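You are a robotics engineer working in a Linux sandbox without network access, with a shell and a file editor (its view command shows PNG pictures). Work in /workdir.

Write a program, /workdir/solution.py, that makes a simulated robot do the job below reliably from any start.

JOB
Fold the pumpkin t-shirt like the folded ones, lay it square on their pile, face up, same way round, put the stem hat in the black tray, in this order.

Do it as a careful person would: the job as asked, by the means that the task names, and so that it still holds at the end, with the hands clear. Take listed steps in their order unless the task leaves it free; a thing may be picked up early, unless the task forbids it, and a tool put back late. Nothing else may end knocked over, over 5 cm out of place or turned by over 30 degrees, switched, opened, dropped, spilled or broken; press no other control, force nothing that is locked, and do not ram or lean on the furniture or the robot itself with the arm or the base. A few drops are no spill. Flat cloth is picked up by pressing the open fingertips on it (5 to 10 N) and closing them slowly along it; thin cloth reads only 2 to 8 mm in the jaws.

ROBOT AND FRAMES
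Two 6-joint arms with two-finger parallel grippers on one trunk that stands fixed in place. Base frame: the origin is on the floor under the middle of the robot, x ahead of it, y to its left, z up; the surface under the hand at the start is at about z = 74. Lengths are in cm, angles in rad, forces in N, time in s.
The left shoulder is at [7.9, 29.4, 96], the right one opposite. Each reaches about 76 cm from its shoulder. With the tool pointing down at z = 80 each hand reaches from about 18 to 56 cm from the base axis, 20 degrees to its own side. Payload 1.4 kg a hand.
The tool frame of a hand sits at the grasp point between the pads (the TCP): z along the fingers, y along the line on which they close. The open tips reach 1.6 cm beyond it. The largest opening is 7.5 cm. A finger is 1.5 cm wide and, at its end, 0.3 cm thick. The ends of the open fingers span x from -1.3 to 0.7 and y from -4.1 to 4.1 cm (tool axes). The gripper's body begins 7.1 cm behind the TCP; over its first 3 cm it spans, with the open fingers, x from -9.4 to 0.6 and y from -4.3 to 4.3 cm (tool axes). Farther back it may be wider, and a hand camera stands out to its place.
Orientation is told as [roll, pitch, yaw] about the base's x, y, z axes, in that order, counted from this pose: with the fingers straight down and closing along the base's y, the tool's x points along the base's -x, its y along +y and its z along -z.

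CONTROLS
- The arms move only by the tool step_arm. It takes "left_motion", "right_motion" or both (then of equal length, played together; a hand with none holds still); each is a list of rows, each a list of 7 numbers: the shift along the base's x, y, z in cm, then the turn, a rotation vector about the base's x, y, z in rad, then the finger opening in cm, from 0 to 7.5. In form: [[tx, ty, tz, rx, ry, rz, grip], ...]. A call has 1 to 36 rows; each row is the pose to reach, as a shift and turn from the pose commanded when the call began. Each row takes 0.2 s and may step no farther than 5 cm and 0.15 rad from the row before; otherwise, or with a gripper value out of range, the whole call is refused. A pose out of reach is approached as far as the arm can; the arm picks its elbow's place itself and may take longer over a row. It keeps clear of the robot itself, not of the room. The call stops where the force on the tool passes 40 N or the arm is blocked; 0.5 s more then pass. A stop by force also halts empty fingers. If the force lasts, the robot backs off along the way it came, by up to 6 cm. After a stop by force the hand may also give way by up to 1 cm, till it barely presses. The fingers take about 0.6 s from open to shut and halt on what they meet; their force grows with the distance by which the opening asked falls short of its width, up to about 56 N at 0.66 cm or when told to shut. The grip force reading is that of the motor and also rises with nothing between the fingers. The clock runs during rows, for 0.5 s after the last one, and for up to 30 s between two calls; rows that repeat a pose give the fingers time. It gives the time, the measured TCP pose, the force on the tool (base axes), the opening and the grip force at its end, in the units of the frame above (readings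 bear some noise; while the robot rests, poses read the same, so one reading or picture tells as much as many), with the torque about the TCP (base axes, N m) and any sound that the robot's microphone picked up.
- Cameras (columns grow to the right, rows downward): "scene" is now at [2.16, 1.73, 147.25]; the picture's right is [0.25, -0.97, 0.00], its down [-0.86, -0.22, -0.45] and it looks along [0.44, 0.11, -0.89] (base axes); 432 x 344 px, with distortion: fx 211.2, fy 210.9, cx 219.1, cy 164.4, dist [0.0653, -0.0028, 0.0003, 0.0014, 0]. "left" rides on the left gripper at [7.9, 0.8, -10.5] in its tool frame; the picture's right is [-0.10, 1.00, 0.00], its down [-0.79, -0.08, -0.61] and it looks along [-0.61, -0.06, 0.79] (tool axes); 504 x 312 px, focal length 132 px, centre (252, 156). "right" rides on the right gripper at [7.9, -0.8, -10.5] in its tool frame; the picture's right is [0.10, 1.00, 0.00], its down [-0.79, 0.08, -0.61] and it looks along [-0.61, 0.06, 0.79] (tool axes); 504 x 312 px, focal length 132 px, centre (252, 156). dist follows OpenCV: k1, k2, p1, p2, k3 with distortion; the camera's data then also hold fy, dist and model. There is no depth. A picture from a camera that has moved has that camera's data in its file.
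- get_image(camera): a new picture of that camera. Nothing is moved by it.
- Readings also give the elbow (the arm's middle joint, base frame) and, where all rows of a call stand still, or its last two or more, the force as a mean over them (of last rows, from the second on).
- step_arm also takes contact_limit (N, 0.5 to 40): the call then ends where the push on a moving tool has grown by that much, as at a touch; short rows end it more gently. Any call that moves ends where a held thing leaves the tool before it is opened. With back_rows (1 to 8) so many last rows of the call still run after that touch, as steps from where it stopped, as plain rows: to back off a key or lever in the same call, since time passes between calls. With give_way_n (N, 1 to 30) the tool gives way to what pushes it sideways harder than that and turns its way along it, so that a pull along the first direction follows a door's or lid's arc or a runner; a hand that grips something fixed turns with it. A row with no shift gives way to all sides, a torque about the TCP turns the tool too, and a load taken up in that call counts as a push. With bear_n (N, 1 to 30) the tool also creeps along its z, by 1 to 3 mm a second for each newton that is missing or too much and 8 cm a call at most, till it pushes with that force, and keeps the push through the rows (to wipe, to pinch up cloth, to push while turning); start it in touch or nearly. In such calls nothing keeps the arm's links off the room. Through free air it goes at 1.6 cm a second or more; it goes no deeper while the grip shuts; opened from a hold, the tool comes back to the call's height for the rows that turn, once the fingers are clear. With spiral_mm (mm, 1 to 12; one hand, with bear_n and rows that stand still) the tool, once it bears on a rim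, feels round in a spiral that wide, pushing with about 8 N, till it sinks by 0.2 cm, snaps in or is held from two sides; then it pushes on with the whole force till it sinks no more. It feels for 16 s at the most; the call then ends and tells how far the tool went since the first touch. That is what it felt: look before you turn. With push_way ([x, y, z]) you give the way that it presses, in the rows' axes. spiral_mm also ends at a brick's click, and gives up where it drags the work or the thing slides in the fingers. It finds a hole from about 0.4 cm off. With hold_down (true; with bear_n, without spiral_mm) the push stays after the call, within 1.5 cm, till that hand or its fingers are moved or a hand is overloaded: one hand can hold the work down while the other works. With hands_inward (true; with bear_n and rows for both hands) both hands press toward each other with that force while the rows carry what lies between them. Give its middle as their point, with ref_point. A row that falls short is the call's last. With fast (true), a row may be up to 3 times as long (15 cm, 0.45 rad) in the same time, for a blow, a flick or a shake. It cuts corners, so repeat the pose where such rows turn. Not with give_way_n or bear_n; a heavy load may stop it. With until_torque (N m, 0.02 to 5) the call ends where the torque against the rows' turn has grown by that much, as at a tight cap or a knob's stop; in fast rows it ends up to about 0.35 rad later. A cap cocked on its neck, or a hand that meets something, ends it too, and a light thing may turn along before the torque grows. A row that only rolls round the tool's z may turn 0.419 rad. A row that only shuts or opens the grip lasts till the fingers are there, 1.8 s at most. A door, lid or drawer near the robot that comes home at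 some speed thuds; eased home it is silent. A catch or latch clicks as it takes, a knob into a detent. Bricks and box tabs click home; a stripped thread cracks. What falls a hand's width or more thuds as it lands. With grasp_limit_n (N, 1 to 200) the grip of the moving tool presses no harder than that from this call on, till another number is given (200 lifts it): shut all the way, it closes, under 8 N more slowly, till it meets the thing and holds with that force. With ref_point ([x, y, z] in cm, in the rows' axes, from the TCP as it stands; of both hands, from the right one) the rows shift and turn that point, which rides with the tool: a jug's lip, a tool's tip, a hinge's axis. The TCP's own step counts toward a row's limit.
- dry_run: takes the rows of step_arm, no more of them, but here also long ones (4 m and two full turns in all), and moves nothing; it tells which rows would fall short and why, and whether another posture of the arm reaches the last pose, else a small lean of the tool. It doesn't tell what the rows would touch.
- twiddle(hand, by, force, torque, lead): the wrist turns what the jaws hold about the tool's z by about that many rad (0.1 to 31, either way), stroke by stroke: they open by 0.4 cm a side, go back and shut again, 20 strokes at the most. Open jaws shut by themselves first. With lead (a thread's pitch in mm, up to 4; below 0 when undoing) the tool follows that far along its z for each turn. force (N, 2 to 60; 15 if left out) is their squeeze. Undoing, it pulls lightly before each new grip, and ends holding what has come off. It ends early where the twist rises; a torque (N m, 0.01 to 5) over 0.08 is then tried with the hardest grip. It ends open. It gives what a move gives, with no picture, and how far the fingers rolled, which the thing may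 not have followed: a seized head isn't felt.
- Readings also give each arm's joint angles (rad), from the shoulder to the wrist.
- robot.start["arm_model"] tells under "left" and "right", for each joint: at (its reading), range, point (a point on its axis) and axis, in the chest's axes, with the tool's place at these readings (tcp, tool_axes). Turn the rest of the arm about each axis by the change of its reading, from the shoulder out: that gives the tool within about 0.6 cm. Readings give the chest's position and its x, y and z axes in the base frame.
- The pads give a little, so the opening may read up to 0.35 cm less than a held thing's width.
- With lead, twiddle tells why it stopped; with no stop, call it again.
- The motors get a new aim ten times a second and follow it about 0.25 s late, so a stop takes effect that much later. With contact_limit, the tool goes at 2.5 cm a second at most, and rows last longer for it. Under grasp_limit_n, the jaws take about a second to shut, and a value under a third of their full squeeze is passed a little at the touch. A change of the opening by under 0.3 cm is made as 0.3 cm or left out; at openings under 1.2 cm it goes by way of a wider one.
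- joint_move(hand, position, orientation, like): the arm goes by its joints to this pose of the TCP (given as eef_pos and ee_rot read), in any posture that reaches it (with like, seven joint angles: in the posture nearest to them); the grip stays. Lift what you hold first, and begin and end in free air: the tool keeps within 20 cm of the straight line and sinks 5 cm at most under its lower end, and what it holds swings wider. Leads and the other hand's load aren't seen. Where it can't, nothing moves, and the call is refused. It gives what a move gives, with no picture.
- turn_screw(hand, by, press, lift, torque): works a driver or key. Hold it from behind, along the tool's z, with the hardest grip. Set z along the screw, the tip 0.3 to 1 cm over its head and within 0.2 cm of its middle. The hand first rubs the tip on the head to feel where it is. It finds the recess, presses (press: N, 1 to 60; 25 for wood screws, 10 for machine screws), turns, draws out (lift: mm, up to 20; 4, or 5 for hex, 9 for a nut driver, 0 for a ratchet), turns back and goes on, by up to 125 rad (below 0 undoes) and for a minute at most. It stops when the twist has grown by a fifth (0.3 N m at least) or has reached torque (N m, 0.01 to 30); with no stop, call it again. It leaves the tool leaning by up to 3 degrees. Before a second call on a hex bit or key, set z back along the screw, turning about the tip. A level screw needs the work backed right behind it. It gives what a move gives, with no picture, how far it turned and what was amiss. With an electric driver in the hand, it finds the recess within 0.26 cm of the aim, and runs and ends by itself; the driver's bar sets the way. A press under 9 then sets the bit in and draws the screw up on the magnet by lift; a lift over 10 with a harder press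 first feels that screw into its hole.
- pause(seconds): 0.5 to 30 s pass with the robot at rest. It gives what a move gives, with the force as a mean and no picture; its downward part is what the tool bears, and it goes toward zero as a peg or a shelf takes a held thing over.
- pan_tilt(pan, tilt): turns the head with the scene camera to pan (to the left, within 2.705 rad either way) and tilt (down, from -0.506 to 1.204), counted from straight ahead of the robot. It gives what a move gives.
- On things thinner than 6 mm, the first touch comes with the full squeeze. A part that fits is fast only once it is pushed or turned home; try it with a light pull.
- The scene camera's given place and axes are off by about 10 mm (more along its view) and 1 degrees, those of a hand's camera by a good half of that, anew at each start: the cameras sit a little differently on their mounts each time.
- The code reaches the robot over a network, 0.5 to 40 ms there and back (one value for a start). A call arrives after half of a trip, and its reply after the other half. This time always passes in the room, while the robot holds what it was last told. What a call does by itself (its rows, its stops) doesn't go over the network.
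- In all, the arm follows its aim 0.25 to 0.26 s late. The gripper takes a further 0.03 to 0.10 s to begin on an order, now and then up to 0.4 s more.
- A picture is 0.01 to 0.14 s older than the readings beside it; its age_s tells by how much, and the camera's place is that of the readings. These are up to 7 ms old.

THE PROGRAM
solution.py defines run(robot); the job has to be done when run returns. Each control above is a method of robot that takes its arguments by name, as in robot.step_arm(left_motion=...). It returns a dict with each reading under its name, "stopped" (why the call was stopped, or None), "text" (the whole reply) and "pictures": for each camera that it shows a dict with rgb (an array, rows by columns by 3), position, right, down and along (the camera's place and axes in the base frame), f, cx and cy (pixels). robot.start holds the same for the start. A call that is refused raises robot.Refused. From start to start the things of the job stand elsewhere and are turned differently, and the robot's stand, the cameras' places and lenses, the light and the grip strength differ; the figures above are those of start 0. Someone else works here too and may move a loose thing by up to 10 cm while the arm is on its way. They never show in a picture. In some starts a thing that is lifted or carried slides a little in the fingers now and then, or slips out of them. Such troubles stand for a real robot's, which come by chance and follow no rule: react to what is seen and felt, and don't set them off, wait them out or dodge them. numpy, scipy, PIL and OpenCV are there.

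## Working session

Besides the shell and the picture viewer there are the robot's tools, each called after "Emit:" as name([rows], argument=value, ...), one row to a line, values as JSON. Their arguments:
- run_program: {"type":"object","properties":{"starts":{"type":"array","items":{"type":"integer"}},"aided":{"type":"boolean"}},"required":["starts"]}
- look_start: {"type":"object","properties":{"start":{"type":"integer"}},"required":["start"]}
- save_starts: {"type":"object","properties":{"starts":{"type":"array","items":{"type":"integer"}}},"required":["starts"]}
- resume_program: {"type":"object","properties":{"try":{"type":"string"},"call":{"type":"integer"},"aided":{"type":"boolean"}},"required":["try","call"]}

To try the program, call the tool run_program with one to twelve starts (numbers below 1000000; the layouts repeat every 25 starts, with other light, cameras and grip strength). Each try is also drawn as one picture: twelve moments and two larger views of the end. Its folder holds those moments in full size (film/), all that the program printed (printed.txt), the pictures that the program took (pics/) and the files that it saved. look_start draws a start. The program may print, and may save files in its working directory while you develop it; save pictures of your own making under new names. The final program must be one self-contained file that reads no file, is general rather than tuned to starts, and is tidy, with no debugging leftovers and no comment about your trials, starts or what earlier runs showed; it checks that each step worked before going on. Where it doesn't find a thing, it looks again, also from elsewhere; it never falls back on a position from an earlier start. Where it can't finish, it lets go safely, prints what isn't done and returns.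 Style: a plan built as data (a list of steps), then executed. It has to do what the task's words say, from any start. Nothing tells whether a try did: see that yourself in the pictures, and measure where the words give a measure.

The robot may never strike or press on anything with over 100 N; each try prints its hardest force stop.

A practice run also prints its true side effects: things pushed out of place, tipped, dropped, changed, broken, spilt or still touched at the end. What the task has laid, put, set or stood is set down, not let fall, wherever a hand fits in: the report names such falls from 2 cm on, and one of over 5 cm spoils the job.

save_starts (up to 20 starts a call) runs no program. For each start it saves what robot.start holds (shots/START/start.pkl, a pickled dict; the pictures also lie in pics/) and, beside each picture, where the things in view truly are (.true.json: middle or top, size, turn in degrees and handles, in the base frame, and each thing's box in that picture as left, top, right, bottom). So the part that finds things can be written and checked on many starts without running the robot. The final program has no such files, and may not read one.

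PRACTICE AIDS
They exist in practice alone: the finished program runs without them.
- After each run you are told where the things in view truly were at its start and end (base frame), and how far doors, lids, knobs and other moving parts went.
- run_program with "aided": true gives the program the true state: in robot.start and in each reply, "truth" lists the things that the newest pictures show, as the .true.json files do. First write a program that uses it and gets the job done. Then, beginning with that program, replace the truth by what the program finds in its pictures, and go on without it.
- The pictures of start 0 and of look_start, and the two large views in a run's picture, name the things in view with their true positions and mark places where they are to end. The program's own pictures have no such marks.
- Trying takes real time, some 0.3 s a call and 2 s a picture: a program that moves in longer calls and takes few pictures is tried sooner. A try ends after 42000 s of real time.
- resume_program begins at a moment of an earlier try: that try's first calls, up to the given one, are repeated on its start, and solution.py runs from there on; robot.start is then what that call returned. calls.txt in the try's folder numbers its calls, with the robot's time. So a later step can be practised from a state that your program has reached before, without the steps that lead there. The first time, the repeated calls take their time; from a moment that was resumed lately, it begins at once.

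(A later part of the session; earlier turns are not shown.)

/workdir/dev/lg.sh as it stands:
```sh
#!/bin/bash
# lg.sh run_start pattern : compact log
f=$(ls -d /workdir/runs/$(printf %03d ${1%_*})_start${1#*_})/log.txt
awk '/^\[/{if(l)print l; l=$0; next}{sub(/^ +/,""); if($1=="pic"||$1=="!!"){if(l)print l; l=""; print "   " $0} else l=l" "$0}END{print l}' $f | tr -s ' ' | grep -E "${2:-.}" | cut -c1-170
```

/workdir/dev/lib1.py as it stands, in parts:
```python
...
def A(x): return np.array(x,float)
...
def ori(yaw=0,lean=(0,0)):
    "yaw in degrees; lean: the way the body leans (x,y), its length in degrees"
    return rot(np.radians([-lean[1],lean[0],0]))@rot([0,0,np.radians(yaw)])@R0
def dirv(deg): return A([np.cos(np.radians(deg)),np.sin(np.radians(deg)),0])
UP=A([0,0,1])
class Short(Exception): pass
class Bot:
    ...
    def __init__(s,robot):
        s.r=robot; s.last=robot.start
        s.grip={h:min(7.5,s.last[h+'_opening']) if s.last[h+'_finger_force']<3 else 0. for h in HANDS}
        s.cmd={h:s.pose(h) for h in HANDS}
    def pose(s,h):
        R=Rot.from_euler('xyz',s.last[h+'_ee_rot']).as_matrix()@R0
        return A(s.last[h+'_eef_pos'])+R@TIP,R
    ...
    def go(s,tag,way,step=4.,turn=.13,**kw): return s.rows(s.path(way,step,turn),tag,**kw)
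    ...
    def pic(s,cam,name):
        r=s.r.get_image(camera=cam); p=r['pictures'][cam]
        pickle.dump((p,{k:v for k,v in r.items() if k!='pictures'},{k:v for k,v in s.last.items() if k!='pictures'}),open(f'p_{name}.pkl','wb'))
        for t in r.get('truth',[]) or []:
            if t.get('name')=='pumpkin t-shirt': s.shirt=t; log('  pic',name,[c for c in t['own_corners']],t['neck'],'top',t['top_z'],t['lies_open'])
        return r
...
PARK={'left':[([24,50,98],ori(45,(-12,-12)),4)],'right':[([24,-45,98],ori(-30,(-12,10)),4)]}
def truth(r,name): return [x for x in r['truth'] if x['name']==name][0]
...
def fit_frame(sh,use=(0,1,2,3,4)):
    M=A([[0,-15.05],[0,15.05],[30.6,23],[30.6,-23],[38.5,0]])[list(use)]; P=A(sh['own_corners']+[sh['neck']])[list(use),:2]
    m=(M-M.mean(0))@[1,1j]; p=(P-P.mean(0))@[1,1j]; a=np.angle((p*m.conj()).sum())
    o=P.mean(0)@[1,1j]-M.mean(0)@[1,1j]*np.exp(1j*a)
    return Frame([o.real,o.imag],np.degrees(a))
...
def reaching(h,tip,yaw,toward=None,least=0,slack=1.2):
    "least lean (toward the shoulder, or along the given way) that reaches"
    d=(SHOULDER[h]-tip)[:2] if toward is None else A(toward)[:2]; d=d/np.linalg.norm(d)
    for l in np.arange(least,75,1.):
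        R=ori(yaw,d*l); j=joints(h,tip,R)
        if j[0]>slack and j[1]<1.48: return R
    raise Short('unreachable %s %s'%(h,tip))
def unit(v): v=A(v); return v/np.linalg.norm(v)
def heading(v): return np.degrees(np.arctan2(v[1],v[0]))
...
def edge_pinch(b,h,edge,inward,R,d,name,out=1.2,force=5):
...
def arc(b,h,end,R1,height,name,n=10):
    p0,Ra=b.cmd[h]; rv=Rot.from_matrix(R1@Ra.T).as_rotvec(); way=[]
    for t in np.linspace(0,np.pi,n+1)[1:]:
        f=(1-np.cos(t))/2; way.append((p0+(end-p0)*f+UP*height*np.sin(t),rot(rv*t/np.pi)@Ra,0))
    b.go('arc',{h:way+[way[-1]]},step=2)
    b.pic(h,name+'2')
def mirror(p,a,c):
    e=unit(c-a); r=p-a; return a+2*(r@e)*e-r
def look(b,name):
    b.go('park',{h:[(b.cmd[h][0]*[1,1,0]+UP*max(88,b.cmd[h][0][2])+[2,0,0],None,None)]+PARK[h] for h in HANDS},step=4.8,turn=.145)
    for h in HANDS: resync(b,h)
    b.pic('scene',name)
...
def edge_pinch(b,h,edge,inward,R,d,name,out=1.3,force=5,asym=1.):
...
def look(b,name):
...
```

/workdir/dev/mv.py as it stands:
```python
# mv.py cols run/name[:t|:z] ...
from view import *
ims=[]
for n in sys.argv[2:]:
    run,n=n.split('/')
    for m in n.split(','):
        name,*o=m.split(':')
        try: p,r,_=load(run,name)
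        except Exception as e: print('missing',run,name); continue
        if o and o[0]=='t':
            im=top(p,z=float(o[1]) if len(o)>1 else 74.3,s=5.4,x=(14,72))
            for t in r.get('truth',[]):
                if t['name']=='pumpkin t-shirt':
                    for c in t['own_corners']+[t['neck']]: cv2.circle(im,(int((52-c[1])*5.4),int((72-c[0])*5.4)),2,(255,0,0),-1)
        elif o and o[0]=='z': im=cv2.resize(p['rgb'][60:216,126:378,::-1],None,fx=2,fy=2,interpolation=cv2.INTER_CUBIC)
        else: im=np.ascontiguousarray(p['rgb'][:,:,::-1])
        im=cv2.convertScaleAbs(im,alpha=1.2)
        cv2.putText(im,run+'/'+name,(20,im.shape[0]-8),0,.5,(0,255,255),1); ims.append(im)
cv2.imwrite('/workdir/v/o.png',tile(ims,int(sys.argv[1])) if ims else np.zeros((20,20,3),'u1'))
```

```bash
cd /workdir/dev; ./lg.sh 8_6 | head -50
```

```text
[1.6] park r [ 24.18 -44.91 97.97] [ -2.5 -15.1 -29. ] F [1.0, -0.8, 1.0] o 4.04 0.0 cmd [ 24. -45. 98.]
 !! test 0 15 1 1.3
[3.3] high l [37.64 34.95 84.34] [ 0.1 -0.5 -1.4] F [-1.4, -0.2, -0.4] o 5.52 0.1 cmd [37.62 34.99 84. ]
 pic am [[21.7, 5.3, 74.2], [22.6, 35.4, 74.3], [53.5, 42.5, 74.3], [52.1, -3.5, 74.3]] [60.7, 19.3, 74.2] top 74.8 1.0
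 !! mount left [-0.22392783 0.47540552 -0.41812767]
[4.5] over l [37.79 35.01 75.93] [ 0.1 -0.6 -1.4] F [0.7, -0.6, 1.4] o 5.52 0.0 cmd [37.62 34.99 75.6 ]
 pic ah [[21.7, 5.3, 74.2], [22.6, 35.4, 74.3], [53.5, 42.5, 74.3], [52.1, -3.5, 74.3]] [60.7, 19.3, 74.2] top 74.8 1.0
 !! edge 0.54 op 1.53
[5.4] align l [37.58 35.42 75.45] [ 0.1 -0.2 -1.4] F [-0.1, -0.9, 0.2] o 5.52 0.0 cmd [37.63 35.52 75.17]
 pic ah [[21.7, 5.3, 74.2], [22.6, 35.4, 74.3], [53.5, 42.5, 74.3], [52.1, -3.5, 74.3]] [60.7, 19.3, 74.2] top 74.8 1.0
 !! edge 0.2 op 2.2
[7.7] press l [37.86 35.55 73.9 ] [ 0.2 -0.8 -1.3] F [0.6, -1.0, 5.3] o 2.2 0.5 cmd [37.63 35.52 73.9 ]
 pic a0 [[21.7, 5.3, 74.2], [22.6, 35.4, 74.3], [53.5, 42.5, 74.3], [52.1, -3.5, 74.3]] [60.7, 19.3, 74.2] top 74.8 1.0
 !! depth 1.13
[14.3] pinch l [37.85 35.23 73.91] [-0.8 -0.8 -1.5] F [1.4, 0.5, 6.7] o 0.12 2.6 cmd [37.63 35.37 73.91]
[15.2] ease STOP:stopped in row 2 (left hand): the held thing left the tool; the commanded pose is now the l [37.05 35.09 74.9 ] [-0.5 1. -1.5] F [0.9, 1.1, -0.9] o 0.08 
 pic a1 [[22.0, 5.9, 74.2], [22.7, 36.0, 74.2], [53.5, 42.9, 74.2], [51.7, -3.0, 74.2]] [60.4, 19.7, 74.2] top 74.8 1.0
[17.1] open l [36.7 37.87 79.29] [-0.8 1.8 -1.4] F [0.2, 0.0, -1.3] o 3.0 0.0 cmd [37.14 38.09 79.9 ]
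 pic a3 [[22.0, 5.9, 74.2], [22.7, 36.0, 74.2], [53.5, 42.9, 74.2], [51.7, -3.0, 74.2]] [60.4, 19.7, 74.2] top 74.8 1.0
 !! test 1 15 -1 1.7
[19.8] over l [36.61 5.4 76.39] [-0.7 -0.6 -2. ] F [-0.4, 0.0, 0.1] o 5.52 0.0 cmd [36.62 5.62 75.6 ]
 pic bh [[22.0, 5.9, 74.2], [22.7, 36.0, 74.2], [53.5, 42.9, 74.2], [51.7, -3.0, 74.2]] [60.4, 19.7, 74.2] top 74.8 1.0
 !! edge 1.02 op 1.35
[20.8] align l [36.18 5.11 75.07] [-0.1 0.5 -2. ] F [-0.1, 0.8, 0.2] o 5.52 0.0 cmd [36.59 4.8 74.71]
 pic bh [[22.0, 5.9, 74.2], [22.7, 36.0, 74.2], [53.5, 42.9, 74.2], [51.7, -3.0, 74.2]] [60.4, 19.7, 74.2] top 74.8 1.0
 !! edge 0.78 op 1.84
[21.7] align l [36.55 4.2 75.59] [-0.7 -0.4 -2. ] F [-2.1, 0.4, 0.5] o 5.52 0.0 cmd [36.57 4.22 75.14]
 pic bh [[22.0, 5.9, 74.2], [22.7, 36.0, 74.2], [53.5, 42.9, 74.2], [51.7, -3.0, 74.2]] [60.4, 19.7, 74.2] top 74.8 1.0
 !! edge -0.04 op 3.48
[24.0] press l [36.61 4.11 74.25] [-0.6 -0.4 -1.9] F [0.2, -0.5, 4.3] o 3.52 0.4 cmd [36.57 4.22 74.25]
 pic b0 [[22.0, 5.9, 74.2], [22.7, 36.0, 74.2], [53.5, 42.9, 74.2], [51.7, -3.0, 74.2]] [60.4, 19.7, 74.2] top 74.8 1.0
 !! depth 1.7
[31.2] pinch l [36.56 4.36 74.19] [-0.2 -0.1 -1.8] F [-0.2, 0.8, 6.0] o 0.0 38.7 cmd [36.58 4.37 74.19]
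[32.1] ease l [36.3 4.77 74.65] [ 0.3 0.6 -1.7] F [1.9, -1.4, -0.5] o 0.0 38.4 cmd [36.59 4.67 76.69]
 pic b1 [[21.8, 4.5, 74.2], [22.6, 34.6, 74.2], [52.5, 42.1, 74.2], [52.0, -3.9, 74.2]] [60.3, 19.0, 74.2] top 74.7 1.0
[34.0] open l [36.04 2.1 79.44] [ 0.5 0.8 -2. ] F [-1.3, 0.3, -0.6] o 3.0 0.0 cmd [36.2 1.77 79.65]
 pic b3 [[21.8, 4.5, 74.2], [22.6, 34.6, 74.2], [52.5, 42.1, 74.2], [52.0, -3.9, 74.2]] [60.3, 19.0, 74.2] top 74.7 1.0
 !! test 2 6 1 2.1
[36.8] over l [28.47 34.01 76.58] [-0.8 18.8 -1.2] F [-0.6, -0.1, 1.6] o 5.52 0.1 cmd [28.12 34.12 75.6 ]
 pic ch [[21.8, 4.5, 74.2], [22.6, 34.6, 74.2], [52.5, 42.1, 74.2], [52.0, -3.9, 74.2]] [60.3, 19.0, 74.2] top 74.7 1.0
 !! edge 0.97 op 2.25
[37.7] align l [28.34 34.54 75.48] [-1. 19. -1.2] F [-1.0, -0.8, 0.0] o 5.52 0.1 cmd [28.13 34.69 74.52]
 pic ch [[21.8, 4.5, 74.2], [22.6, 34.6, 74.2], [52.5, 42.1, 74.2], [52.0, -3.9, 74.2]] [60.3, 19.0, 74.2] top 74.7 1.0
 !! edge 0.48 op 3.24
[40.0] press l [28.26 34.54 73.84] [-0.9 19.5 -1.1] F [0.6, -0.6, 3.4] o 3.2 0.4 cmd [28.13 34.69 73.84]
 pic c0 [[21.8, 4.5, 74.2], [22.6, 34.6, 74.2], [52.5, 42.1, 74.2], [52.0, -3.9, 74.2]] [60.3, 19.0, 74.2] top 74.7 1.0
 !! depth 2.0
[42.4] pinch l [28.02 34.36 73.87] [-1.4 20.2 -1.3] F [1.8, -0.7, 5.7] o 0.0 38.3 cmd [28.13 34.54 73.87]
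[43.3] ease l [27.97 34.23 74.87] [-1.3 19.9 -1.3] F [0.6, 0.4, -1.5] o 0.0 38.2 cmd [28.13 34.24 76.37]
 pic c1 [[21.0, 5.8, 74.2], [22.7, 35.9, 74.2], [53.1, 42.4, 74.1], [51.1, -3.5, 74.3]] [60.1, 19.2, 74.2] top 74.7 1.0
```

```bash
cd /workdir/dev
cat > e6.py <<'E'
CENTRES=[[39.7,18.5],[41.1,25.0],[38.0,15.1],[43.6,9.3],[40.0,9.7],[38.0,20.1],[42.7,19.8],[39.7,23.5],[44.3,14.6],[37.7,25.2],[47.3,14.7],[40.7,10.6]]
def layout(robot): return int(np.argmin(np.linalg.norm(A(CENTRES)-truth(robot.start,'pumpkin t-shirt')['centre'][:2],axis=1)))
def grab(b,h,edge,inward,R,d,name):
    for k in range(3):
        z=edge_pinch(b,h,edge,inward,R,d+.4*k,name)
        if b.last[h+'_opening']>.09: return z,b.pose(h)[0]
        b.go('again',{h:[(b.cmd[h][0]+UP*3,None,4)]})
    raise Short('no grip')
def release(b,h,inward,name,R1=None):
    p,R=b.cmd[h]
    b.go('open',{h:[(p+inward*.3,None,1.5),(p+inward*1.,None,2.5),(p+inward*3+UP*.3,None,2.5),(p+inward*4+UP*4-R[:,2]*3,None,2.5)]},step=1.5)
    b.pic(h,name+'3')
def side_fold(b,S,s,h,u,name,v0=9.,slope=0.,short=1.):
    edge=S(u,s*15.05); inward=-s*S.v; d=2.3
    lean=np.clip((26.5-edge[0])*4.5,0,33)
    R=ori(S.deg,S.u[:2]*lean) if lean>0 else reaching(h,edge-inward*(-12 if h=='right' else 0),S.deg,toward=-S.u)
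    z,_=grab(b,h,edge,inward,R,d,name)
    held=edge+inward*1.3
    end=mirror(held,S(u,s*v0),S(u+10,s*(v0+10*slope)))-inward*short; end[2]=z+1.8
    arc(b,h,end,R,3.5,name)
    release(b,h,inward,name)
def sleeve_fold(b,S,s,h,name,at=.55,short=2.,up=2.5,height=7):
    edge=S(22.3+8.3*at,s*(18.8+4.2*at)); inward=unit(.45*S.u-s*.89*S.v); d=1.8
    yaw=heading(-s*inward)-90
    R=reaching(h,edge,yaw,toward=-dirv(yaw))
    z,_=grab(b,h,edge,inward,R,d,name)
    held=edge+inward*1.
    end=mirror(held,S(0,s*9),S(38,s*9))+s*S.v*short; end[2]=z+up
    yaw1=2*S.deg-yaw
    R1=reaching(h,end,yaw1)
    arc(b,h,end,R1,height,name,n=12)
    release(b,h,unit(.45*S.u-s*.89*S.v),name)
def corner_fold(b,S,s,h,name):
    c=A(b.shirt['own_corners'][(s+1)//2]); inward=-s*S.v
    edge=c+S.u*2.; edge[2]=74
    lean=np.clip((26.5-edge[0])*4.5,0,33); R=ori(S.deg,S.u[:2]*lean)
    z,_=grab(b,h,edge,inward,R,2.3,name)
    end=S(2.,s*4.5); end[2]=z+1.8
    arc(b,h,end,R,3.5,name)
    release(b,h,inward,name)
def cross(b,S,kind):
    spec={'sides':{'left':(S(2.2,15.05),-S.v,0),'right':(S(2.2,-15.05),S.v,0)},
          'hem':{'left':(S(0,11),S.u,-90),'right':(S(0,-11),S.u,90)},
          'one':{'left':(S(0,0),S.u,-90)}}[kind]
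    off={}
    for h,(edge,inward,yaw) in spec.items():
        R=ori(S.deg+yaw,S.u[:2]*np.clip((26.5-edge[0])*4.5,0,33)) if kind=='sides' else ori(S.deg+yaw)
        z,p=grab(b,h,edge,inward,R,2.3,'x'+h[0])
        off[h]=(p-S.o)@S.v
    def at(x,z,lean): return {h:[(A([x,S(x-S.o[0],off[h])[1],z]),ori(S.deg+spec[h][2],(lean,0)),0)] for h in spec}
    def seq(*w): return {h:sum([a[h] for a in w],[]) for h in spec}
    b.go('lift',seq(at(26,80,8),at(28,88,0),at(30,93,-10)),step=2.5)
    b.pic('scene','x1'); b.pic('left','x2')
    x=b.shirt['neck'][0]-(2.5+(2.2 if kind=='sides' else 1.2))
    def fin(x,z): 
        w=at(x,z,0); return {h:[(w[h][0][0],reaching(h,w[h][0][0],S.deg+spec[h][2],toward=(-1,0),least=15),0)] for h in spec}
    b.go('over',seq(fin(x-13,89),fin(x-6,84),fin(x-1.5,79),fin(x,76.3),fin(x,76.3)),step=2.5)
    b.pic('left','x3')
    way=[(S.u*.3,1.5),(S.u,2.5),(S.u*2+UP*.5,3),(S.u*2+UP*7,3)]
    b.go('open',{h:[(b.cmd[h][0]+d,None,g) for d,g in way] for h in spec},step=1.5)
def main(b,robot):
    robot.pan_tilt(pan=0.15,tilt=1.05)
    b.shirt=truth(robot.start,'pumpkin t-shirt'); S=fit_frame(b.shirt); L=layout(robot)
    F=lambda *use: fit_frame(b.shirt,use)
    if L in (3,8,10,6):
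        if L==6: b.go('park',{'right':PARK['right']})
        cross(b,S,{3:'sides',8:'hem',10:'sides',6:'one'}[L]); look(b,'A')
        sleeve_fold(b,F(2,3,4),1,'left','b',up=3); look(b,'B')
        sleeve_fold(b,F(3,4),-1,'right' if L!=6 else 'left','c',up=3.5); look(b,'C')
        return
    b.go('park',{'right':PARK['right']})
    if L in (0,5):
        sleeve_fold(b,S,1,'left','a',at=.55 if L==0 else .2); look(b,'A')
        corner_fold(b,F(0,3,4),1,'left','b'); look(b,'B')
    else:
        side_fold(b,S,1,'left',{1:11,2:8,7:19,9:14}[L],'a'); look(b,'A')
        sleeve_fold(b,F(2,4),1,'left','b',at=.3); look(b,'B')
def run(robot):
    b=Bot(robot)
    try: main(b,robot)
    except Short as e: print('short',e)
E
cat lib1.py e6.py > ../solution.py; python3 -c "import ast;ast.parse(open('/workdir/solution.py').read())"
```

```text
(no output)
```

Emit:
run_program(starts=[0,1,2,3,5,6,7,8,9,10], aided=true)

```text
start 0: the program crashed; ended at 5 s after 4 calls; force stops 0; side effects: none; picture: runs/009_start0/film.png
truly, at the start (base frame, cm): pumpkin t-shirt middle [39.7, 18.5, 74.2], its own corners (two of the hem, then the upper outer ends) [[19.2, 3.4, 74.2], [19.2, 33.6, 74.3], [49.8, 41.5, 74.3], [49.8, -4.5, 74.3]], the middle of its top edge [57.7, 18.5, 74.2], 100% lying open; stem hat middle [62.2, -5.8, 76.3], turned 137.0 degrees; tray top [47.7, -21.5, 74.4], turned -90.0 degrees; folded pumpkin t-shirt middle [28.5, -16.6, 77.0], turned -89.0 degrees; folded pumpkin t-shirt middle [29.2, -17.2, 75.0], turned -91.0 degrees; black tray middle [47.7, -21.5, 74.9], turned -90.0 degrees; blue plug middle [40.2, 49.6, 74.7], turned 90.0 degrees; red plug middle [48.2, 49.3, 74.7], turned 90.0 degrees; yellow plug middle [44.2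, 56.6, 74.7], turned 90.0 degrees
truly, at the end (base frame, cm): pumpkin t-shirt middle [39.7, 18.5, 74.2], its own corners (two of the hem, then the upper outer ends) [[19.2, 3.4, 74.2], [19.2, 33.6, 74.3], [49.8, 41.5, 74.3], [49.8, -4.5, 74.3]], the middle of its top edge [57.7, 18.5, 74.2], 100% lying open; stem hat middle [62.2, -5.8, 76.3], turned 137.0 degrees; tray top [47.7, -21.5, 74.4], turned -90.0 degrees; red plug middle [48.2, 49.3, 74.7], turned 90.0 degrees; blue plug middle [40.2, 49.6, 74.7], turned 90.0 degrees; yellow plug middle [44.2, 56.6, 74.7], turned 90.0 degrees; black plug middle [36.2, 70.3, 74.7], turned 90.0 degrees; folded pumpkin t-shirt middle [28.5, -16.6, 77.0], turned -89.0 degrees; folded pumpkin t-shirt middle [29.2, -17.2, 75.0], turned -91.0 degrees; black tray middle [47.7, -21.5, 74.9], turned -90.0 degrees
Traceback (most recent call last):
  File "solution.py", line 294, in run
    try: main(b,robot)
         ~~~~^^^^^^^^^
  File "solution.py", line 287, in main
    sleeve_fold(b,S,1,'left','a',at=.55 if L==0 else .2); look(b,'A')
    ~~~~~~~~~~~^^^^^^^^^^^^^^^^^^^^^^^^^^^^^^^^^^^^^^^^^
  File "solution.py", line 240, in sleeve_fold
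    z,_=grab(b,h,edge,inward,R,d,name)
        ~~~~^^^^^^^^^^^^^^^^^^^^^^^^^^
  File "solution.py", line 219, in grab
    z=edge_pinch(b,h,edge,inward,R,d+.4*k,name)
  File "solution.py", line 191, in edge_pinch
    b.go('high',{h:[(c+UP*8-R[:,2]*2,R,5.5)]}); hand_pic(b,h,name+'m')
                                                ~~~~~~~~^^^^^^^^^^^^^^
  File "solution.py", line 177, in hand_pic
    return {**p,'position':p['position']+R@b.mount[h]}
                                         ~^~~~~~~~~~~
ValueError: matmul: Input operand 1 does not have enough dimensions (has 0, gufunc core with signature (n?,k),(k,m?)->(n?,m?) requires 1)

start 1: the program ran to its end; ended at 39 s after 36 calls; force stops 0; side effects: none; picture: runs/009_start1/film.png
truly, at the start (base frame, cm): pumpkin t-shirt middle [41.1, 25.0, 74.2], its own corners (two of the hem, then the upper outer ends) [[20.3, 10.3, 74.2], [20.8, 40.4, 74.3], [51.5, 47.9, 74.3], [50.8, 1.8, 74.3]], the middle of its top edge [59.1, 24.7, 74.2], 100% lying open; stem hat middle [57.7, 2.3, 76.3], turned -64.0 degrees; tray top [47.7, -16.5, 74.4], turned -90.0 degrees; red tie bar middle [55.7, -58.8, 75.2], turned 0.0 degrees; blue eye lever middle [56.5, -63.5, 75.3], turned 0.0 degrees; blue eye lever middle [56.5, -68.5, 75.3], turned 0.0 degrees; folded pumpkin t-shirt middle [28.0, -11.1, 77.0], turned -90.0 degrees; eyeball middle [65.7, -60.8, 75.7], turned -125.0 degrees; folded pumpkin t-shirt middle [28.6, -11.7, 75.0], turned -93.0 degrees; black tray middle [47.7, -16.5, 74.9], turned -90.0 degrees; eyeball middle [65.7, -68.0, 75.7], turned -65.0 degrees; blue plug middle [40.2, 54.6, 74.7], turned 90.0 degrees; red plug middle [48.2, 54.3, 74.7], turned 90.0 degrees
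truly, at the end (base frame, cm): pumpkin t-shirt middle [40.5, 22.6, 74.6], its own corners (two of the hem, then the upper outer ends) [[19.9, 11.3, 74.2], [28.2, 37.0, 75.1], [44.9, 24.8, 77.3], [50.6, 2.6, 74.2]], the middle of its top edge [57.8, 25.9, 74.2], 76% lying open; stem hat middle [57.7, 2.3, 76.3], turned -64.0 degrees; tray top [47.7, -16.5, 74.4], turned -90.0 degrees; blue plug middle [40.2, 54.6, 74.7], turned 90.0 degrees; yellow plug middle [44.2, 61.6, 74.7], turned 90.0 degrees; red plug middle [48.2, 54.3, 74.7], turned 90.0 degrees; black plug middle [36.2, 75.3, 74.7], turned 90.0 degrees; folded pumpkin t-shirt middle [28.0, -11.1, 77.0], turned -90.0 degrees; folded pumpkin t-shirt middle [28.6, -11.7, 75.0], turned -93.0 degrees; red tie bar middle [55.7, -58.8, 75.2], turned 0.0 degrees

start 2: the program ran to its end; ended at 37 s after 30 calls; force stops 0; side effects: none; picture: runs/009_start2/film.png
truly, at the start (base frame, cm): pumpkin t-shirt middle [38.0, 15.1, 74.2], its own corners (two of the hem, then the upper outer ends) [[18.2, -0.8, 74.2], [16.8, 29.3, 74.3], [47.1, 38.6, 74.3], [49.1, -7.4, 74.3]], the middle of its top edge [56.0, 15.9, 74.2], 100% lying open; stem hat middle [56.0, -11.6, 76.3], turned -92.0 degrees; tray top [47.7, -26.5, 74.4], turned -90.0 degrees; folded pumpkin t-shirt middle [28.5, -21.6, 77.0], turned -89.0 degrees; folded pumpkin t-shirt middle [29.2, -22.2, 75.0], turned -91.0 degrees; black tray middle [47.7, -26.5, 74.9], turned -90.0 degrees; blue plug middle [40.2, 44.6, 74.7], turned 90.0 degrees
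truly, at the end (base frame, cm): pumpkin t-shirt middle [37.4, 13.0, 74.6], its own corners (two of the hem, then the upper outer ends) [[17.7, -0.2, 74.2], [22.4, 24.3, 74.7], [45.9, 16.0, 76.9], [48.8, -6.8, 74.2]], the middle of its top edge [55.0, 16.7, 74.2], 79% lying open; stem hat middle [56.0, -11.6, 76.3], turned -92.0 degrees; tray top [47.7, -26.5, 74.4], turned -90.0 degrees; blue plug middle [40.2, 44.6, 74.7], turned 90.0 degrees; folded pumpkin t-shirt middle [28.5, -21.6, 77.0], turned -89.0 degrees; black plug middle [36.2, 65.3, 74.7], turned 90.0 degrees; folded pumpkin t-shirt middle [29.2, -22.2, 75.0], turned -91.0 degrees; yellow plug middle [44.2, 51.6, 74.7], turned 90.0 degrees; red plug middle [48.2, 44.3, 74.7], turned 90.0 degrees; black tray middle [47.7, -26.5, 74.9], turned -90.0 degrees; black lead middle [35.5, 79.6, 74.6]

start 3: the program ran to its end; ended at 44 s after 49 calls; force stops 0; side effects: none; picture: runs/009_start3/film.png
truly, at the start (base frame, cm): pumpkin t-shirt middle [43.6, 9.3, 74.2], its own corners (two of the hem, then the upper outer ends) [[23.3, -6.0, 74.2], [22.9, 24.1, 74.3], [53.4, 32.4, 74.3], [54.0, -13.6, 74.3]], the middle of its top edge [61.6, 9.5, 74.2], 100% lying open; stem hat middle [60.7, -19.6, 76.3], turned -112.0 degrees; tray top [52.7, -31.5, 74.4], turned -90.0 degrees; folded pumpkin t-shirt middle [33.3, -25.8, 77.0], turned -90.0 degrees; folded pumpkin t-shirt middle [33.9, -26.4, 75.0], turned -92.0 degrees; black tray middle [52.7, -31.5, 74.9], turned -90.0 degrees; blue plug middle [45.2, 39.6, 74.7], turned 90.0 degrees; red plug middle [53.2, 39.3, 74.7], turned 90.0 degrees
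truly, at the end (base frame, cm): pumpkin t-shirt middle [45.4, 9.1, 74.8], its own corners (two of the hem, then the upper outer ends) [[45.7, -3.4, 76.1], [49.2, 23.0, 74.9], [47.4, 31.6, 74.1], [45.1, -14.0, 74.1]], the middle of its top edge [54.5, 8.4, 74.2], 53% lying open; stem hat middle [60.7, -19.6, 76.3], turned -112.0 degrees; tray top [52.7, -31.5, 74.4], turned -90.0 degrees; red plug middle [53.2, 39.3, 74.7], turned 90.0 degrees; blue plug middle [45.2, 39.6, 74.7], turned 90.0 degrees; yellow plug middle [49.2, 46.6, 74.7], turned 90.0 degrees; folded pumpkin t-shirt middle [33.3, -25.8, 77.0], turned -90.0 degrees; folded pumpkin t-shirt middle [33.9, -26.4, 75.0], turned -92.0 degrees; black tray middle [52.7, -31.5, 74.9], turned -90.0 degrees; black plug middle [41.2, 60.3, 74.7], turned 90.0 degrees
short open

start 5: the program crashed; ended at 5 s after 4 calls; force stops 0; side effects: none; picture: runs/009_start5/film.png
truly, at the start (base frame, cm): pumpkin t-shirt middle [38.0, 20.1, 74.2], its own corners (two of the hem, then the upper outer ends) [[18.2, 4.1, 74.2], [16.8, 34.2, 74.2], [46.9, 43.6, 74.3], [49.2, -2.4, 74.3]], the middle of its top edge [56.0, 21.0, 74.2], 100% lying open; stem hat middle [52.9, -11.2, 76.3], turned -96.0 degrees; tray top [47.7, -21.5, 74.4], turned -90.0 degrees; folded pumpkin t-shirt middle [27.6, -14.7, 77.0], turned -89.0 degrees; folded pumpkin t-shirt middle [28.3, -15.4, 75.0], turned -92.0 degrees; black tray middle [47.7, -21.5, 74.9], turned -90.0 degrees; red tie bar middle [55.7, -63.8, 75.2], turned 0.0 degrees; blue plug middle [40.2, 49.6, 74.7], turned 90.0 degrees
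truly, at the end (base frame, cm): pumpkin t-shirt middle [38.0, 20.1, 74.2], its own corners (two of the hem, then the upper outer ends) [[18.2, 4.1, 74.2], [16.8, 34.2, 74.2], [46.9, 43.6, 74.3], [49.2, -2.4, 74.3]], the middle of its top edge [56.0, 21.0, 74.2], 100% lying open; stem hat middle [52.9, -11.2, 76.3], turned -96.0 degrees; tray top [47.7, -21.5, 74.4], turned -90.0 degrees; blue plug middle [40.2, 49.6, 74.7], turned 90.0 degrees; red plug middle [48.2, 49.3, 74.7], turned 90.0 degrees; yellow plug middle [44.2, 56.6, 74.7], turned 90.0 degrees; black plug middle [36.2, 70.3, 74.7], turned 90.0 degrees; folded pumpkin t-shirt middle [27.6, -14.7, 77.0], turned -89.0 degrees; folded pumpkin t-shirt middle [28.3, -15.4, 75.0], turned -92.0 degrees; black tray middle [47.7, -21.5, 74.9], turned -90.0 degrees; red tie bar middle [55.7, -63.8, 75.2], turned 0.0 degrees
Traceback (most recent call last):
  File "solution.py", line 294, in run
    try: main(b,robot)
         ~~~~^^^^^^^^^
  File "solution.py", line 287, in main
    sleeve_fold(b,S,1,'left','a',at=.55 if L==0 else .2); look(b,'A')
    ~~~~~~~~~~~^^^^^^^^^^^^^^^^^^^^^^^^^^^^^^^^^^^^^^^^^
  File "solution.py", line 240, in sleeve_fold
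    z,_=grab(b,h,edge,inward,R,d,name)
        ~~~~^^^^^^^^^^^^^^^^^^^^^^^^^^
  File "solution.py", line 219, in grab
    z=edge_pinch(b,h,edge,inward,R,d+.4*k,name)
  File "solution.py", line 191, in edge_pinch
    b.go('high',{h:[(c+UP*8-R[:,2]*2,R,5.5)]}); hand_pic(b,h,name+'m')
                                                ~~~~~~~~^^^^^^^^^^^^^^
  File "solution.py", line 177, in hand_pic
    return {**p,'position':p['position']+R@b.mount[h]}
                                         ~^~~~~~~~~~~
ValueError: matmul: Input operand 1 does not have enough dimensions (has 0, gufunc core with signature (n?,k),(k,m?)->(n?,m?) requires 1)

start 6: the program crashed; ended at 6 s after 4 calls; force stops 0; side effects: none; picture: runs/009_start6/film.png
truly, at the start (base frame, cm): pumpkin t-shirt middle [42.7, 19.8, 74.2], its own corners (two of the hem, then the upper outer ends) [[21.7, 5.3, 74.2], [22.6, 35.4, 74.3], [53.5, 42.5, 74.3], [52.1, -3.5, 74.3]], the middle of its top edge [60.7, 19.3, 74.2], 100% lying open; stem hat middle [58.6, -9.2, 76.3], turned -106.0 degrees; tray top [52.7, -21.5, 74.4], turned -90.0 degrees; folded pumpkin t-shirt middle [33.1, -16.1, 77.0], turned -88.0 degrees; folded pumpkin t-shirt middle [33.8, -16.7, 75.0], turned -90.0 degrees; blue plug middle [45.2, 49.6, 74.7], turned 90.0 degrees; red plug middle [53.2, 49.3, 74.7], turned 90.0 degrees; black tray middle [52.7, -21.5, 74.9], turned -90.0 degrees
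truly, at the end (base frame, cm): pumpkin t-shirt middle [42.7, 19.8, 74.2], its own corners (two of the hem, then the upper outer ends) [[21.7, 5.3, 74.2], [22.6, 35.4, 74.3], [53.5, 42.5, 74.3], [52.1, -3.5, 74.3]], the middle of its top edge [60.7, 19.3, 74.2], 100% lying open; stem hat middle [58.6, -9.2, 76.3], turned -106.0 degrees; tray top [52.7, -21.5, 74.4], turned -90.0 degrees; folded pumpkin t-shirt middle [33.1, -16.1, 77.0], turned -88.0 degrees; folded pumpkin t-shirt middle [33.8, -16.7, 75.0], turned -90.0 degrees; red plug middle [53.2, 49.3, 74.7], turned 90.0 degrees; black tray middle [52.7, -21.5, 74.9], turned -90.0 degrees
Traceback (most recent call last):
  File "solution.py", line 294, in run
    try: main(b,robot)
         ~~~~^^^^^^^^^
  File "solution.py", line 281, in main
    cross(b,S,{3:'sides',8:'hem',10:'sides',6:'one'}[L]); look(b,'A')
    ~~~~~^^^^^^^^^^^^^^^^^^^^^^^^^^^^^^^^^^^^^^^^^^^^^^^
  File "solution.py", line 262, in cross
    z,p=grab(b,h,edge,inward,R,2.3,'x'+h[0])
        ~~~~^^^^^^^^^^^^^^^^^^^^^^^^^^^^^^^^
  File "solution.py", line 219, in grab
    z=edge_pinch(b,h,edge,inward,R,d+.4*k,name)
  File "solution.py", line 191, in edge_pinch
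    b.go('high',{h:[(c+UP*8-R[:,2]*2,R,5.5)]}); hand_pic(b,h,name+'m')
                                                ~~~~~~~~^^^^^^^^^^^^^^
  File "solution.py", line 177, in hand_pic
    return {**p,'position':p['position']+R@b.mount[h]}
                                         ~^~~~~~~~~~~
ValueError: matmul: Input operand 1 does not have enough dimensions (has 0, gufunc core with signature (n?,k),(k,m?)->(n?,m?) requires 1)

start 7: the program crashed; ended at 5 s after 4 calls; force stops 0; side effects: none; picture: runs/009_start7/film.png
truly, at the start (base frame, cm): pumpkin t-shirt middle [39.7, 23.5, 74.2], its own corners (two of the hem, then the upper outer ends) [[19.2, 8.4, 74.2], [19.2, 38.6, 74.3], [49.8, 46.5, 74.3], [49.8, 0.5, 74.3]], the middle of its top edge [57.7, 23.5, 74.2], 100% lying open; stem hat middle [52.7, -5.8, 76.3], turned -72.0 degrees; tray top [47.7, -16.5, 74.4], turned -90.0 degrees; folded pumpkin t-shirt middle [28.2, -11.6, 77.0], turned -87.0 degrees; folded pumpkin t-shirt middle [28.9, -12.2, 75.0], turned -89.0 degrees; black tray middle [47.7, -16.5, 74.9], turned -90.0 degrees; blue plug middle [40.2, 54.6, 74.7], turned 90.0 degrees; red plug middle [48.2, 54.3, 74.7], turned 90.0 degrees
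truly, at the end (base frame, cm): pumpkin t-shirt middle [39.7, 23.5, 74.2], its own corners (two of the hem, then the upper outer ends) [[19.2, 8.4, 74.2], [19.2, 38.6, 74.3], [49.8, 46.5, 74.3], [49.8, 0.5, 74.3]], the middle of its top edge [57.7, 23.5, 74.2], 100% lying open; stem hat middle [52.7, -5.8, 76.3], turned -72.0 degrees; tray top [47.7, -16.5, 74.4], turned -90.0 degrees; blue plug middle [40.2, 54.6, 74.7], turned 90.0 degrees; red plug middle [48.2, 54.3, 74.7], turned 90.0 degrees; yellow plug middle [44.2, 61.6, 74.7], turned 90.0 degrees; folded pumpkin t-shirt middle [28.2, -11.6, 77.0], turned -87.0 degrees; black plug middle [36.2, 75.3, 74.7], turned 90.0 degrees; folded pumpkin t-shirt middle [28.9, -12.2, 75.0], turned -89.0 degrees; red tie bar middle [55.7, -58.8, 75.2], turned 0.0 degrees; black tray middle [47.7, -16.5, 74.9], turned -90.0 degrees
Traceback (most recent call last):
  File "solution.py", line 294, in run
    try: main(b,robot)
         ~~~~^^^^^^^^^
  File "solution.py", line 290, in main
    side_fold(b,S,1,'left',{1:11,2:8,7:19,9:14}[L],'a'); look(b,'A')
    ~~~~~~~~~^^^^^^^^^^^^^^^^^^^^^^^^^^^^^^^^^^^^^^^^^^
  File "solution.py", line 231, in side_fold
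    z,_=grab(b,h,edge,inward,R,d,name)
        ~~~~^^^^^^^^^^^^^^^^^^^^^^^^^^
  File "solution.py", line 219, in grab
    z=edge_pinch(b,h,edge,inward,R,d+.4*k,name)
  File "solution.py", line 191, in edge_pinch
    b.go('high',{h:[(c+UP*8-R[:,2]*2,R,5.5)]}); hand_pic(b,h,name+'m')
                                                ~~~~~~~~^^^^^^^^^^^^^^
  File "solution.py", line 177, in hand_pic
    return {**p,'position':p['position']+R@b.mount[h]}
                                         ~^~~~~~~~~~~
ValueError: matmul: Input operand 1 does not have enough dimensions (has 0, gufunc core with signature (n?,k),(k,m?)->(n?,m?) requires 1)

start 8: the program crashed; ended at 4 s after 3 calls; force stops 0; side effects: none; picture: runs/009_start8/film.png
truly, at the start (base frame, cm): pumpkin t-shirt middle [44.3, 14.6, 74.2], its own corners (two of the hem, then the upper outer ends) [[24.4, -1.3, 74.2], [23.2, 28.8, 74.3], [53.5, 38.0, 74.3], [55.3, -8.0, 74.3]], the middle of its top edge [62.3, 15.3, 74.2], 100% lying open; stem hat middle [60.3, -15.6, 76.3], turned 111.0 degrees; tray top [52.7, -26.5, 74.4], turned -90.0 degrees; folded pumpkin t-shirt middle [33.4, -19.4, 77.0], turned -85.0 degrees; folded pumpkin t-shirt middle [34.1, -19.8, 75.0], turned -87.0 degrees; black tray middle [52.7, -26.5, 74.9], turned -90.0 degrees; blue plug middle [45.2, 44.6, 74.7], turned 90.0 degrees
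truly, at the end (base frame, cm): pumpkin t-shirt middle [44.3, 14.6, 74.2], its own corners (two of the hem, then the upper outer ends) [[24.4, -1.3, 74.2], [23.2, 28.8, 74.3], [53.5, 38.0, 74.3], [55.3, -8.0, 74.3]], the middle of its top edge [62.3, 15.3, 74.2], 100% lying open; stem hat middle [60.3, -15.6, 76.3], turned 111.0 degrees; tray top [52.7, -26.5, 74.4], turned -90.0 degrees; folded pumpkin t-shirt middle [33.4, -19.4, 77.0], turned -85.0 degrees; blue plug middle [45.2, 44.6, 74.7], turned 90.0 degrees; black tray middle [52.7, -26.5, 74.9], turned -90.0 degrees; red plug middle [53.2, 44.3, 74.7], turned 90.0 degrees; yellow plug middle [49.2, 51.6, 74.7], turned 90.0 degrees
Traceback (most recent call last):
  File "solution.py", line 294, in run
    try: main(b,robot)
         ~~~~^^^^^^^^^
  File "solution.py", line 281, in main
    cross(b,S,{3:'sides',8:'hem',10:'sides',6:'one'}[L]); look(b,'A')
    ~~~~~^^^^^^^^^^^^^^^^^^^^^^^^^^^^^^^^^^^^^^^^^^^^^^^
  File "solution.py", line 262, in cross
    z,p=grab(b,h,edge,inward,R,2.3,'x'+h[0])
        ~~~~^^^^^^^^^^^^^^^^^^^^^^^^^^^^^^^^
  File "solution.py", line 219, in grab
    z=edge_pinch(b,h,edge,inward,R,d+.4*k,name)
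  File "solution.py", line 191, in edge_pinch
    b.go('high',{h:[(c+UP*8-R[:,2]*2,R,5.5)]}); hand_pic(b,h,name+'m')
                                                ~~~~~~~~^^^^^^^^^^^^^^
  File "solution.py", line 177, in hand_pic
    return {**p,'position':p['position']+R@b.mount[h]}
                                         ~^~~~~~~~~~~
ValueError: matmul: Input operand 1 does not have enough dimensions (has 0, gufunc core with signature (n?,k),(k,m?)->(n?,m?) requires 1)

start 9: the program ran to its end; ended at 34 s after 30 calls; force stops 0; side effects: none; picture: runs/009_start9/film.png
truly, at the start (base frame, cm): pumpkin t-shirt middle [37.7, 25.2, 74.2], its own corners (two of the hem, then the upper outer ends) [[17.7, 9.5, 74.2], [16.7, 39.6, 74.2], [47.0, 48.6, 74.3], [48.5, 2.5, 74.3]], the middle of its top edge [55.7, 25.8, 74.2], 100% lying open; stem hat middle [55.5, 1.6, 76.3], turned 169.0 degrees; tray top [47.7, -16.5, 74.4], turned -90.0 degrees; red tie bar middle [55.7, -58.8, 75.2], turned 0.0 degrees; blue eye lever middle [56.5, -63.5, 75.3], turned 0.0 degrees; blue eye lever middle [56.5, -68.5, 75.3], turned 0.0 degrees; folded pumpkin t-shirt middle [28.2, -9.8, 77.0], turned -89.0 degrees; eyeball middle [65.7, -60.8, 75.7], turned -125.0 degrees; black tray middle [47.7, -16.5, 74.9], turned -90.0 degrees; folded pumpkin t-shirt middle [28.8, -10.5, 75.0], turned -92.0 degrees; blue plug middle [40.2, 54.6, 74.7], turned 90.0 degrees; red plug middle [48.2, 54.3, 74.7], turned 90.0 degrees; eyeball middle [65.7, -68.0, 75.7], turned -65.0 degrees
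truly, at the end (base frame, cm): pumpkin t-shirt middle [37.5, 22.5, 74.6], its own corners (two of the hem, then the upper outer ends) [[17.4, 10.4, 74.2], [24.8, 37.6, 74.4], [46.8, 23.7, 76.8], [48.3, 3.3, 74.2]], the middle of its top edge [54.9, 26.7, 74.2], 75% lying open; stem hat middle [55.5, 1.6, 76.3], turned 169.0 degrees; tray top [47.7, -16.5, 74.4], turned -90.0 degrees; blue plug middle [40.2, 54.6, 74.7], turned 90.0 degrees; yellow plug middle [44.2, 61.6, 74.7], turned 90.0 degrees; red plug middle [48.2, 54.3, 74.7], turned 90.0 degrees; folded pumpkin t-shirt middle [28.2, -9.8, 77.0], turned -89.0 degrees; folded pumpkin t-shirt middle [28.8, -10.5, 75.0], turned -92.0 degrees; red tie bar middle [55.7, -58.8, 75.2], turned 0.0 degrees; black tray middle [47.7, -16.5, 74.9], turned -90.0 degrees

start 10: the program ran to its end; ended at 24 s after 25 calls; force stops 0; side effects: none; picture: runs/009_start10/film.png
truly, at the start (base frame, cm): pumpkin t-shirt middle [47.3, 14.7, 74.2], its own corners (two of the hem, then the upper outer ends) [[26.2, 0.4, 74.2], [27.4, 30.5, 74.2], [58.2, 37.3, 74.3], [56.5, -8.7, 74.3]], the middle of its top edge [65.3, 14.0, 74.2], 100% lying open; stem hat middle [56.9, -14.4, 76.3], turned -6.0 degrees; tray top [52.7, -26.5, 74.4], turned -90.0 degrees; folded pumpkin t-shirt middle [32.7, -19.5, 77.0], turned -89.0 degrees; folded pumpkin t-shirt middle [33.4, -20.2, 75.0], turned -92.0 degrees; black tray middle [52.7, -26.5, 74.9], turned -90.0 degrees; blue plug middle [45.2, 44.6, 74.7], turned 90.0 degrees; red plug middle [53.2, 44.3, 74.7], turned 90.0 degrees
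truly, at the end (base frame, cm): pumpkin t-shirt middle [45.6, 15.5, 74.7], its own corners (two of the hem, then the upper outer ends) [[47.8, 1.2, 76.5], [48.2, 28.9, 76.6], [46.6, 38.6, 74.1], [46.5, -7.2, 74.1]], the middle of its top edge [54.6, 15.7, 74.2], 53% lying open; stem hat middle [56.9, -14.4, 76.3], turned -6.0 degrees; tray top [52.7, -26.5, 74.4], turned -90.0 degrees; red plug middle [53.2, 44.3, 74.7], turned 90.0 degrees; blue plug middle [45.2, 44.6, 74.7], turned 90.0 degrees; yellow plug middle [49.2, 51.6, 74.7], turned 90.0 degrees; folded pumpkin t-shirt middle [32.7, -19.5, 77.0], turned -89.0 degrees; black tray middle [52.7, -26.5, 74.9], turned -90.0 degrees
short open
```

```bash
cd /workdir/dev; python3 mv.py 3 9_1/A:t 9_2/A:t 9_9/A:t 9_1/B:t 9_2/B:t 9_9/B:t 9_3/A:t,b2,b3; cp ../v/o.png ../v/o1.png; python3 mv.py 3 9_0/am:z 9_5/am:z 9_6/xlm:z 9_7/am:z 9_8/xlm:z 9_1/am:z; ./lg.sh 9_10 | tail -22;  ./lg.sh 9_3 | tail -8
```

```text
missing 9_3 A
missing 9_3 b2
missing 9_3 b3
[8.0] pinch l [29.7 28.49 74.21] [ 1.1 -0.2 -2.7] F [-1.1, 1.4, 5.4] o 0.29 54.2 cmd [29.47 27.95 74.21]
[8.9] ease l [29.18 28. 75.87] [ 0.8 0.6 -2.4] F [-0.2, 0.0, -1.4] o 0.29 54.1 cmd [29.46 27.65 76.71]
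 pic xl1 [[25.7, 0.9, 74.2], [27.2, 28.9, 75.8], [57.5, 37.7, 74.2], [56.0, -8.3, 74.3]] [64.7, 14.5, 74.2] top 76.8 1.0
[10.6] high r [28.34 0.62 84.32] [ 0.3 0.1 -2. ] F [-1.7, -2.6, -0.6] o 5.5 0.0 cmd [28.44 0.83 84. ]
 pic xrm [[25.7, 0.9, 74.2], [27.3, 28.9, 75.8], [57.5, 37.7, 74.2], [56.0, -8.3, 74.2]] [64.7, 14.5, 74.2] top 76.8 1.0
 !! mount right [ 0.76662967 0.13952278 -0.23020103]
[11.7] over r [28.48 1.02 76.13] [ 0.8 -0.3 -1.9] F [0.2, -0.2, 0.7] o 5.5 0.1 cmd [28.44 0.83 75.6 ]
 pic xrh [[25.7, 0.9, 74.2], [27.3, 28.9, 75.8], [57.5, 37.7, 74.2], [56.0, -8.3, 74.2]] [64.7, 14.5, 74.2] top 76.8 1.0
 !! edge 0.32 op 3.96
[14.1] press r [28.46 1.02 74.4 ] [ 0.5 -0.1 -1.9] F [0.0, -1.1, 5.9] o 3.98 0.0 cmd [28.44 0.83 74.4 ]
 pic xr0 [[25.7, 0.9, 74.2], [27.3, 28.9, 75.8], [57.5, 37.7, 74.2], [56.0, -8.3, 74.2]] [64.7, 14.5, 74.2] top 76.9 1.0
 !! depth 2.44
[15.8] pinch r [28.65 2.69 74.45] [ 0.3 0.1 -1.9] F [-0.5, -2.4, 5.0] o 0.19 55.0 cmd [28.52 2.96 74.45]
[16.7] ease r [28.2 2.85 75.17] [-0.6 0.8 -1.9] F [0.2, -1.0, -1.2] o 0.19 55.6 cmd [28.54 3.26 76.95]
 pic xr1 [[27.2, 2.0, 75.0], [27.3, 28.9, 75.8], [57.3, 37.6, 74.2], [55.6, -8.4, 74.3]] [64.4, 14.3, 74.2] top 76.9 1.0
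[19.2] lift l [30.15 27.59 92.99] [ -0.7 -10.1 -2.1] F [-0.4, 0.8, -1.5] o 0.29 54.2 cmd [30. 27.95 93. ] r [30.21 3.05 92.73] [ 0.5 -9.9 -2.4] F [-0.2, -0.4, -1.0] o 0.1
 pic x1 [[28.0, 2.9, 92.0], [28.0, 28.5, 92.6], [46.3, 38.4, 74.1], [46.3, -7.0, 74.2]] [54.6, 15.7, 74.2] top 94.3 0.74
 pic x2 [[28.0, 2.9, 92.0], [28.0, 28.5, 92.6], [46.3, 38.4, 74.1], [46.3, -7.0, 74.2]] [54.6, 15.7, 74.2] top 94.3 0.74
[22.6] over l [49.85 26.69 76.88] [ -0.1 -15.2 -2.1] F [-1.0, 0.3, 0.8] o 0.29 53.4 cmd [49.9 27.2 76.3] r [49.8 2.37 77.16] [ 1.2 -16.5 -2.8] F [-1.5, -1.5, 0.6] o 0.19 
 pic x3 [[48.3, 1.7, 76.9], [47.8, 27.3, 76.4], [46.6, 38.6, 74.1], [46.5, -7.2, 74.1]] [54.6, 15.7, 74.2] top 78.5 0.53
[23.9] open l [52.06 26.62 78.21] [ -0.2 -15.3 -1.9] F [-0.9, 0.4, -0.2] o 2.98 0.0 cmd [52.06 26.62 78.21] r [52.41 2.67 78.34] [ 2.6 -18.4 -3.1] F [-1.2, 0.4, 0.3] o 3.
 !! right hand out of reach, approached as far as the arm can: row 4 (row 4: the arm can't take that pose from this posture; short by 1.3 cm and 0.0 rad)
 pic xr1 [[23.1, -4.9, 74.8], [23.2, 22.3, 75.7], [52.2, 32.4, 74.2], [52.6, -13.6, 74.3]] [60.4, 9.5, 74.2] top 76.9 1.0
[38.3] lift l [30.1 21.17 92.82] [-0.6 -9.8 0.6] F [-0.2, -0.1, -0.8] o 0.27 50.9 cmd [30. 21.44 93. ] r [30.28 -0.4 92.96] [ 0. -9.9 1.1] F [-0.7, -0.8, -1.1] o 0.19 58.
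 pic x1 [[27.1, -2.3, 90.4], [28.2, 22.2, 91.8], [47.2, 31.5, 74.2], [44.5, -13.6, 74.1]] [54.4, 8.4, 74.2] top 93.8 0.72
 pic x2 [[27.1, -2.3, 90.4], [28.2, 22.2, 91.8], [47.2, 31.5, 74.2], [44.5, -13.6, 74.1]] [54.4, 8.4, 74.2] top 93.8 0.72
[41.6] over l [49.73 21.29 76.79] [ -0.5 -15.5 0.7] F [-1.6, -0.2, 0.6] o 0.27 50.6 cmd [49.7 21.68 76.3 ] r [4.973e+01 7.000e-02 7.749e+01] [ 0.6 -16.6 0.8] F [-2.0, -0.
 pic x3 [[46.0, -2.8, 77.0], [47.8, 22.0, 75.5], [47.4, 31.6, 74.1], [45.1, -14.0, 74.1]] [54.5, 8.4, 74.2] top 78.1 0.52
[43.6] open l [51.81 21.43 81.49] [ -0.3 -14.7 0.5] F [0.2, 0.2, -0.5] o 2.99 0.0 cmd [51.81 21.43 81.49] r [50.75 -0.52 80.9 ] [ -1.5 -13.7 1.1] F [-2.9, -0.7, -0.8] o 2
 !! right hand out of reach, approached as far as the arm can: row 7 (row 7: the arm can't take that pose from this posture; short by 0.4 cm and 0.0 rad)
```

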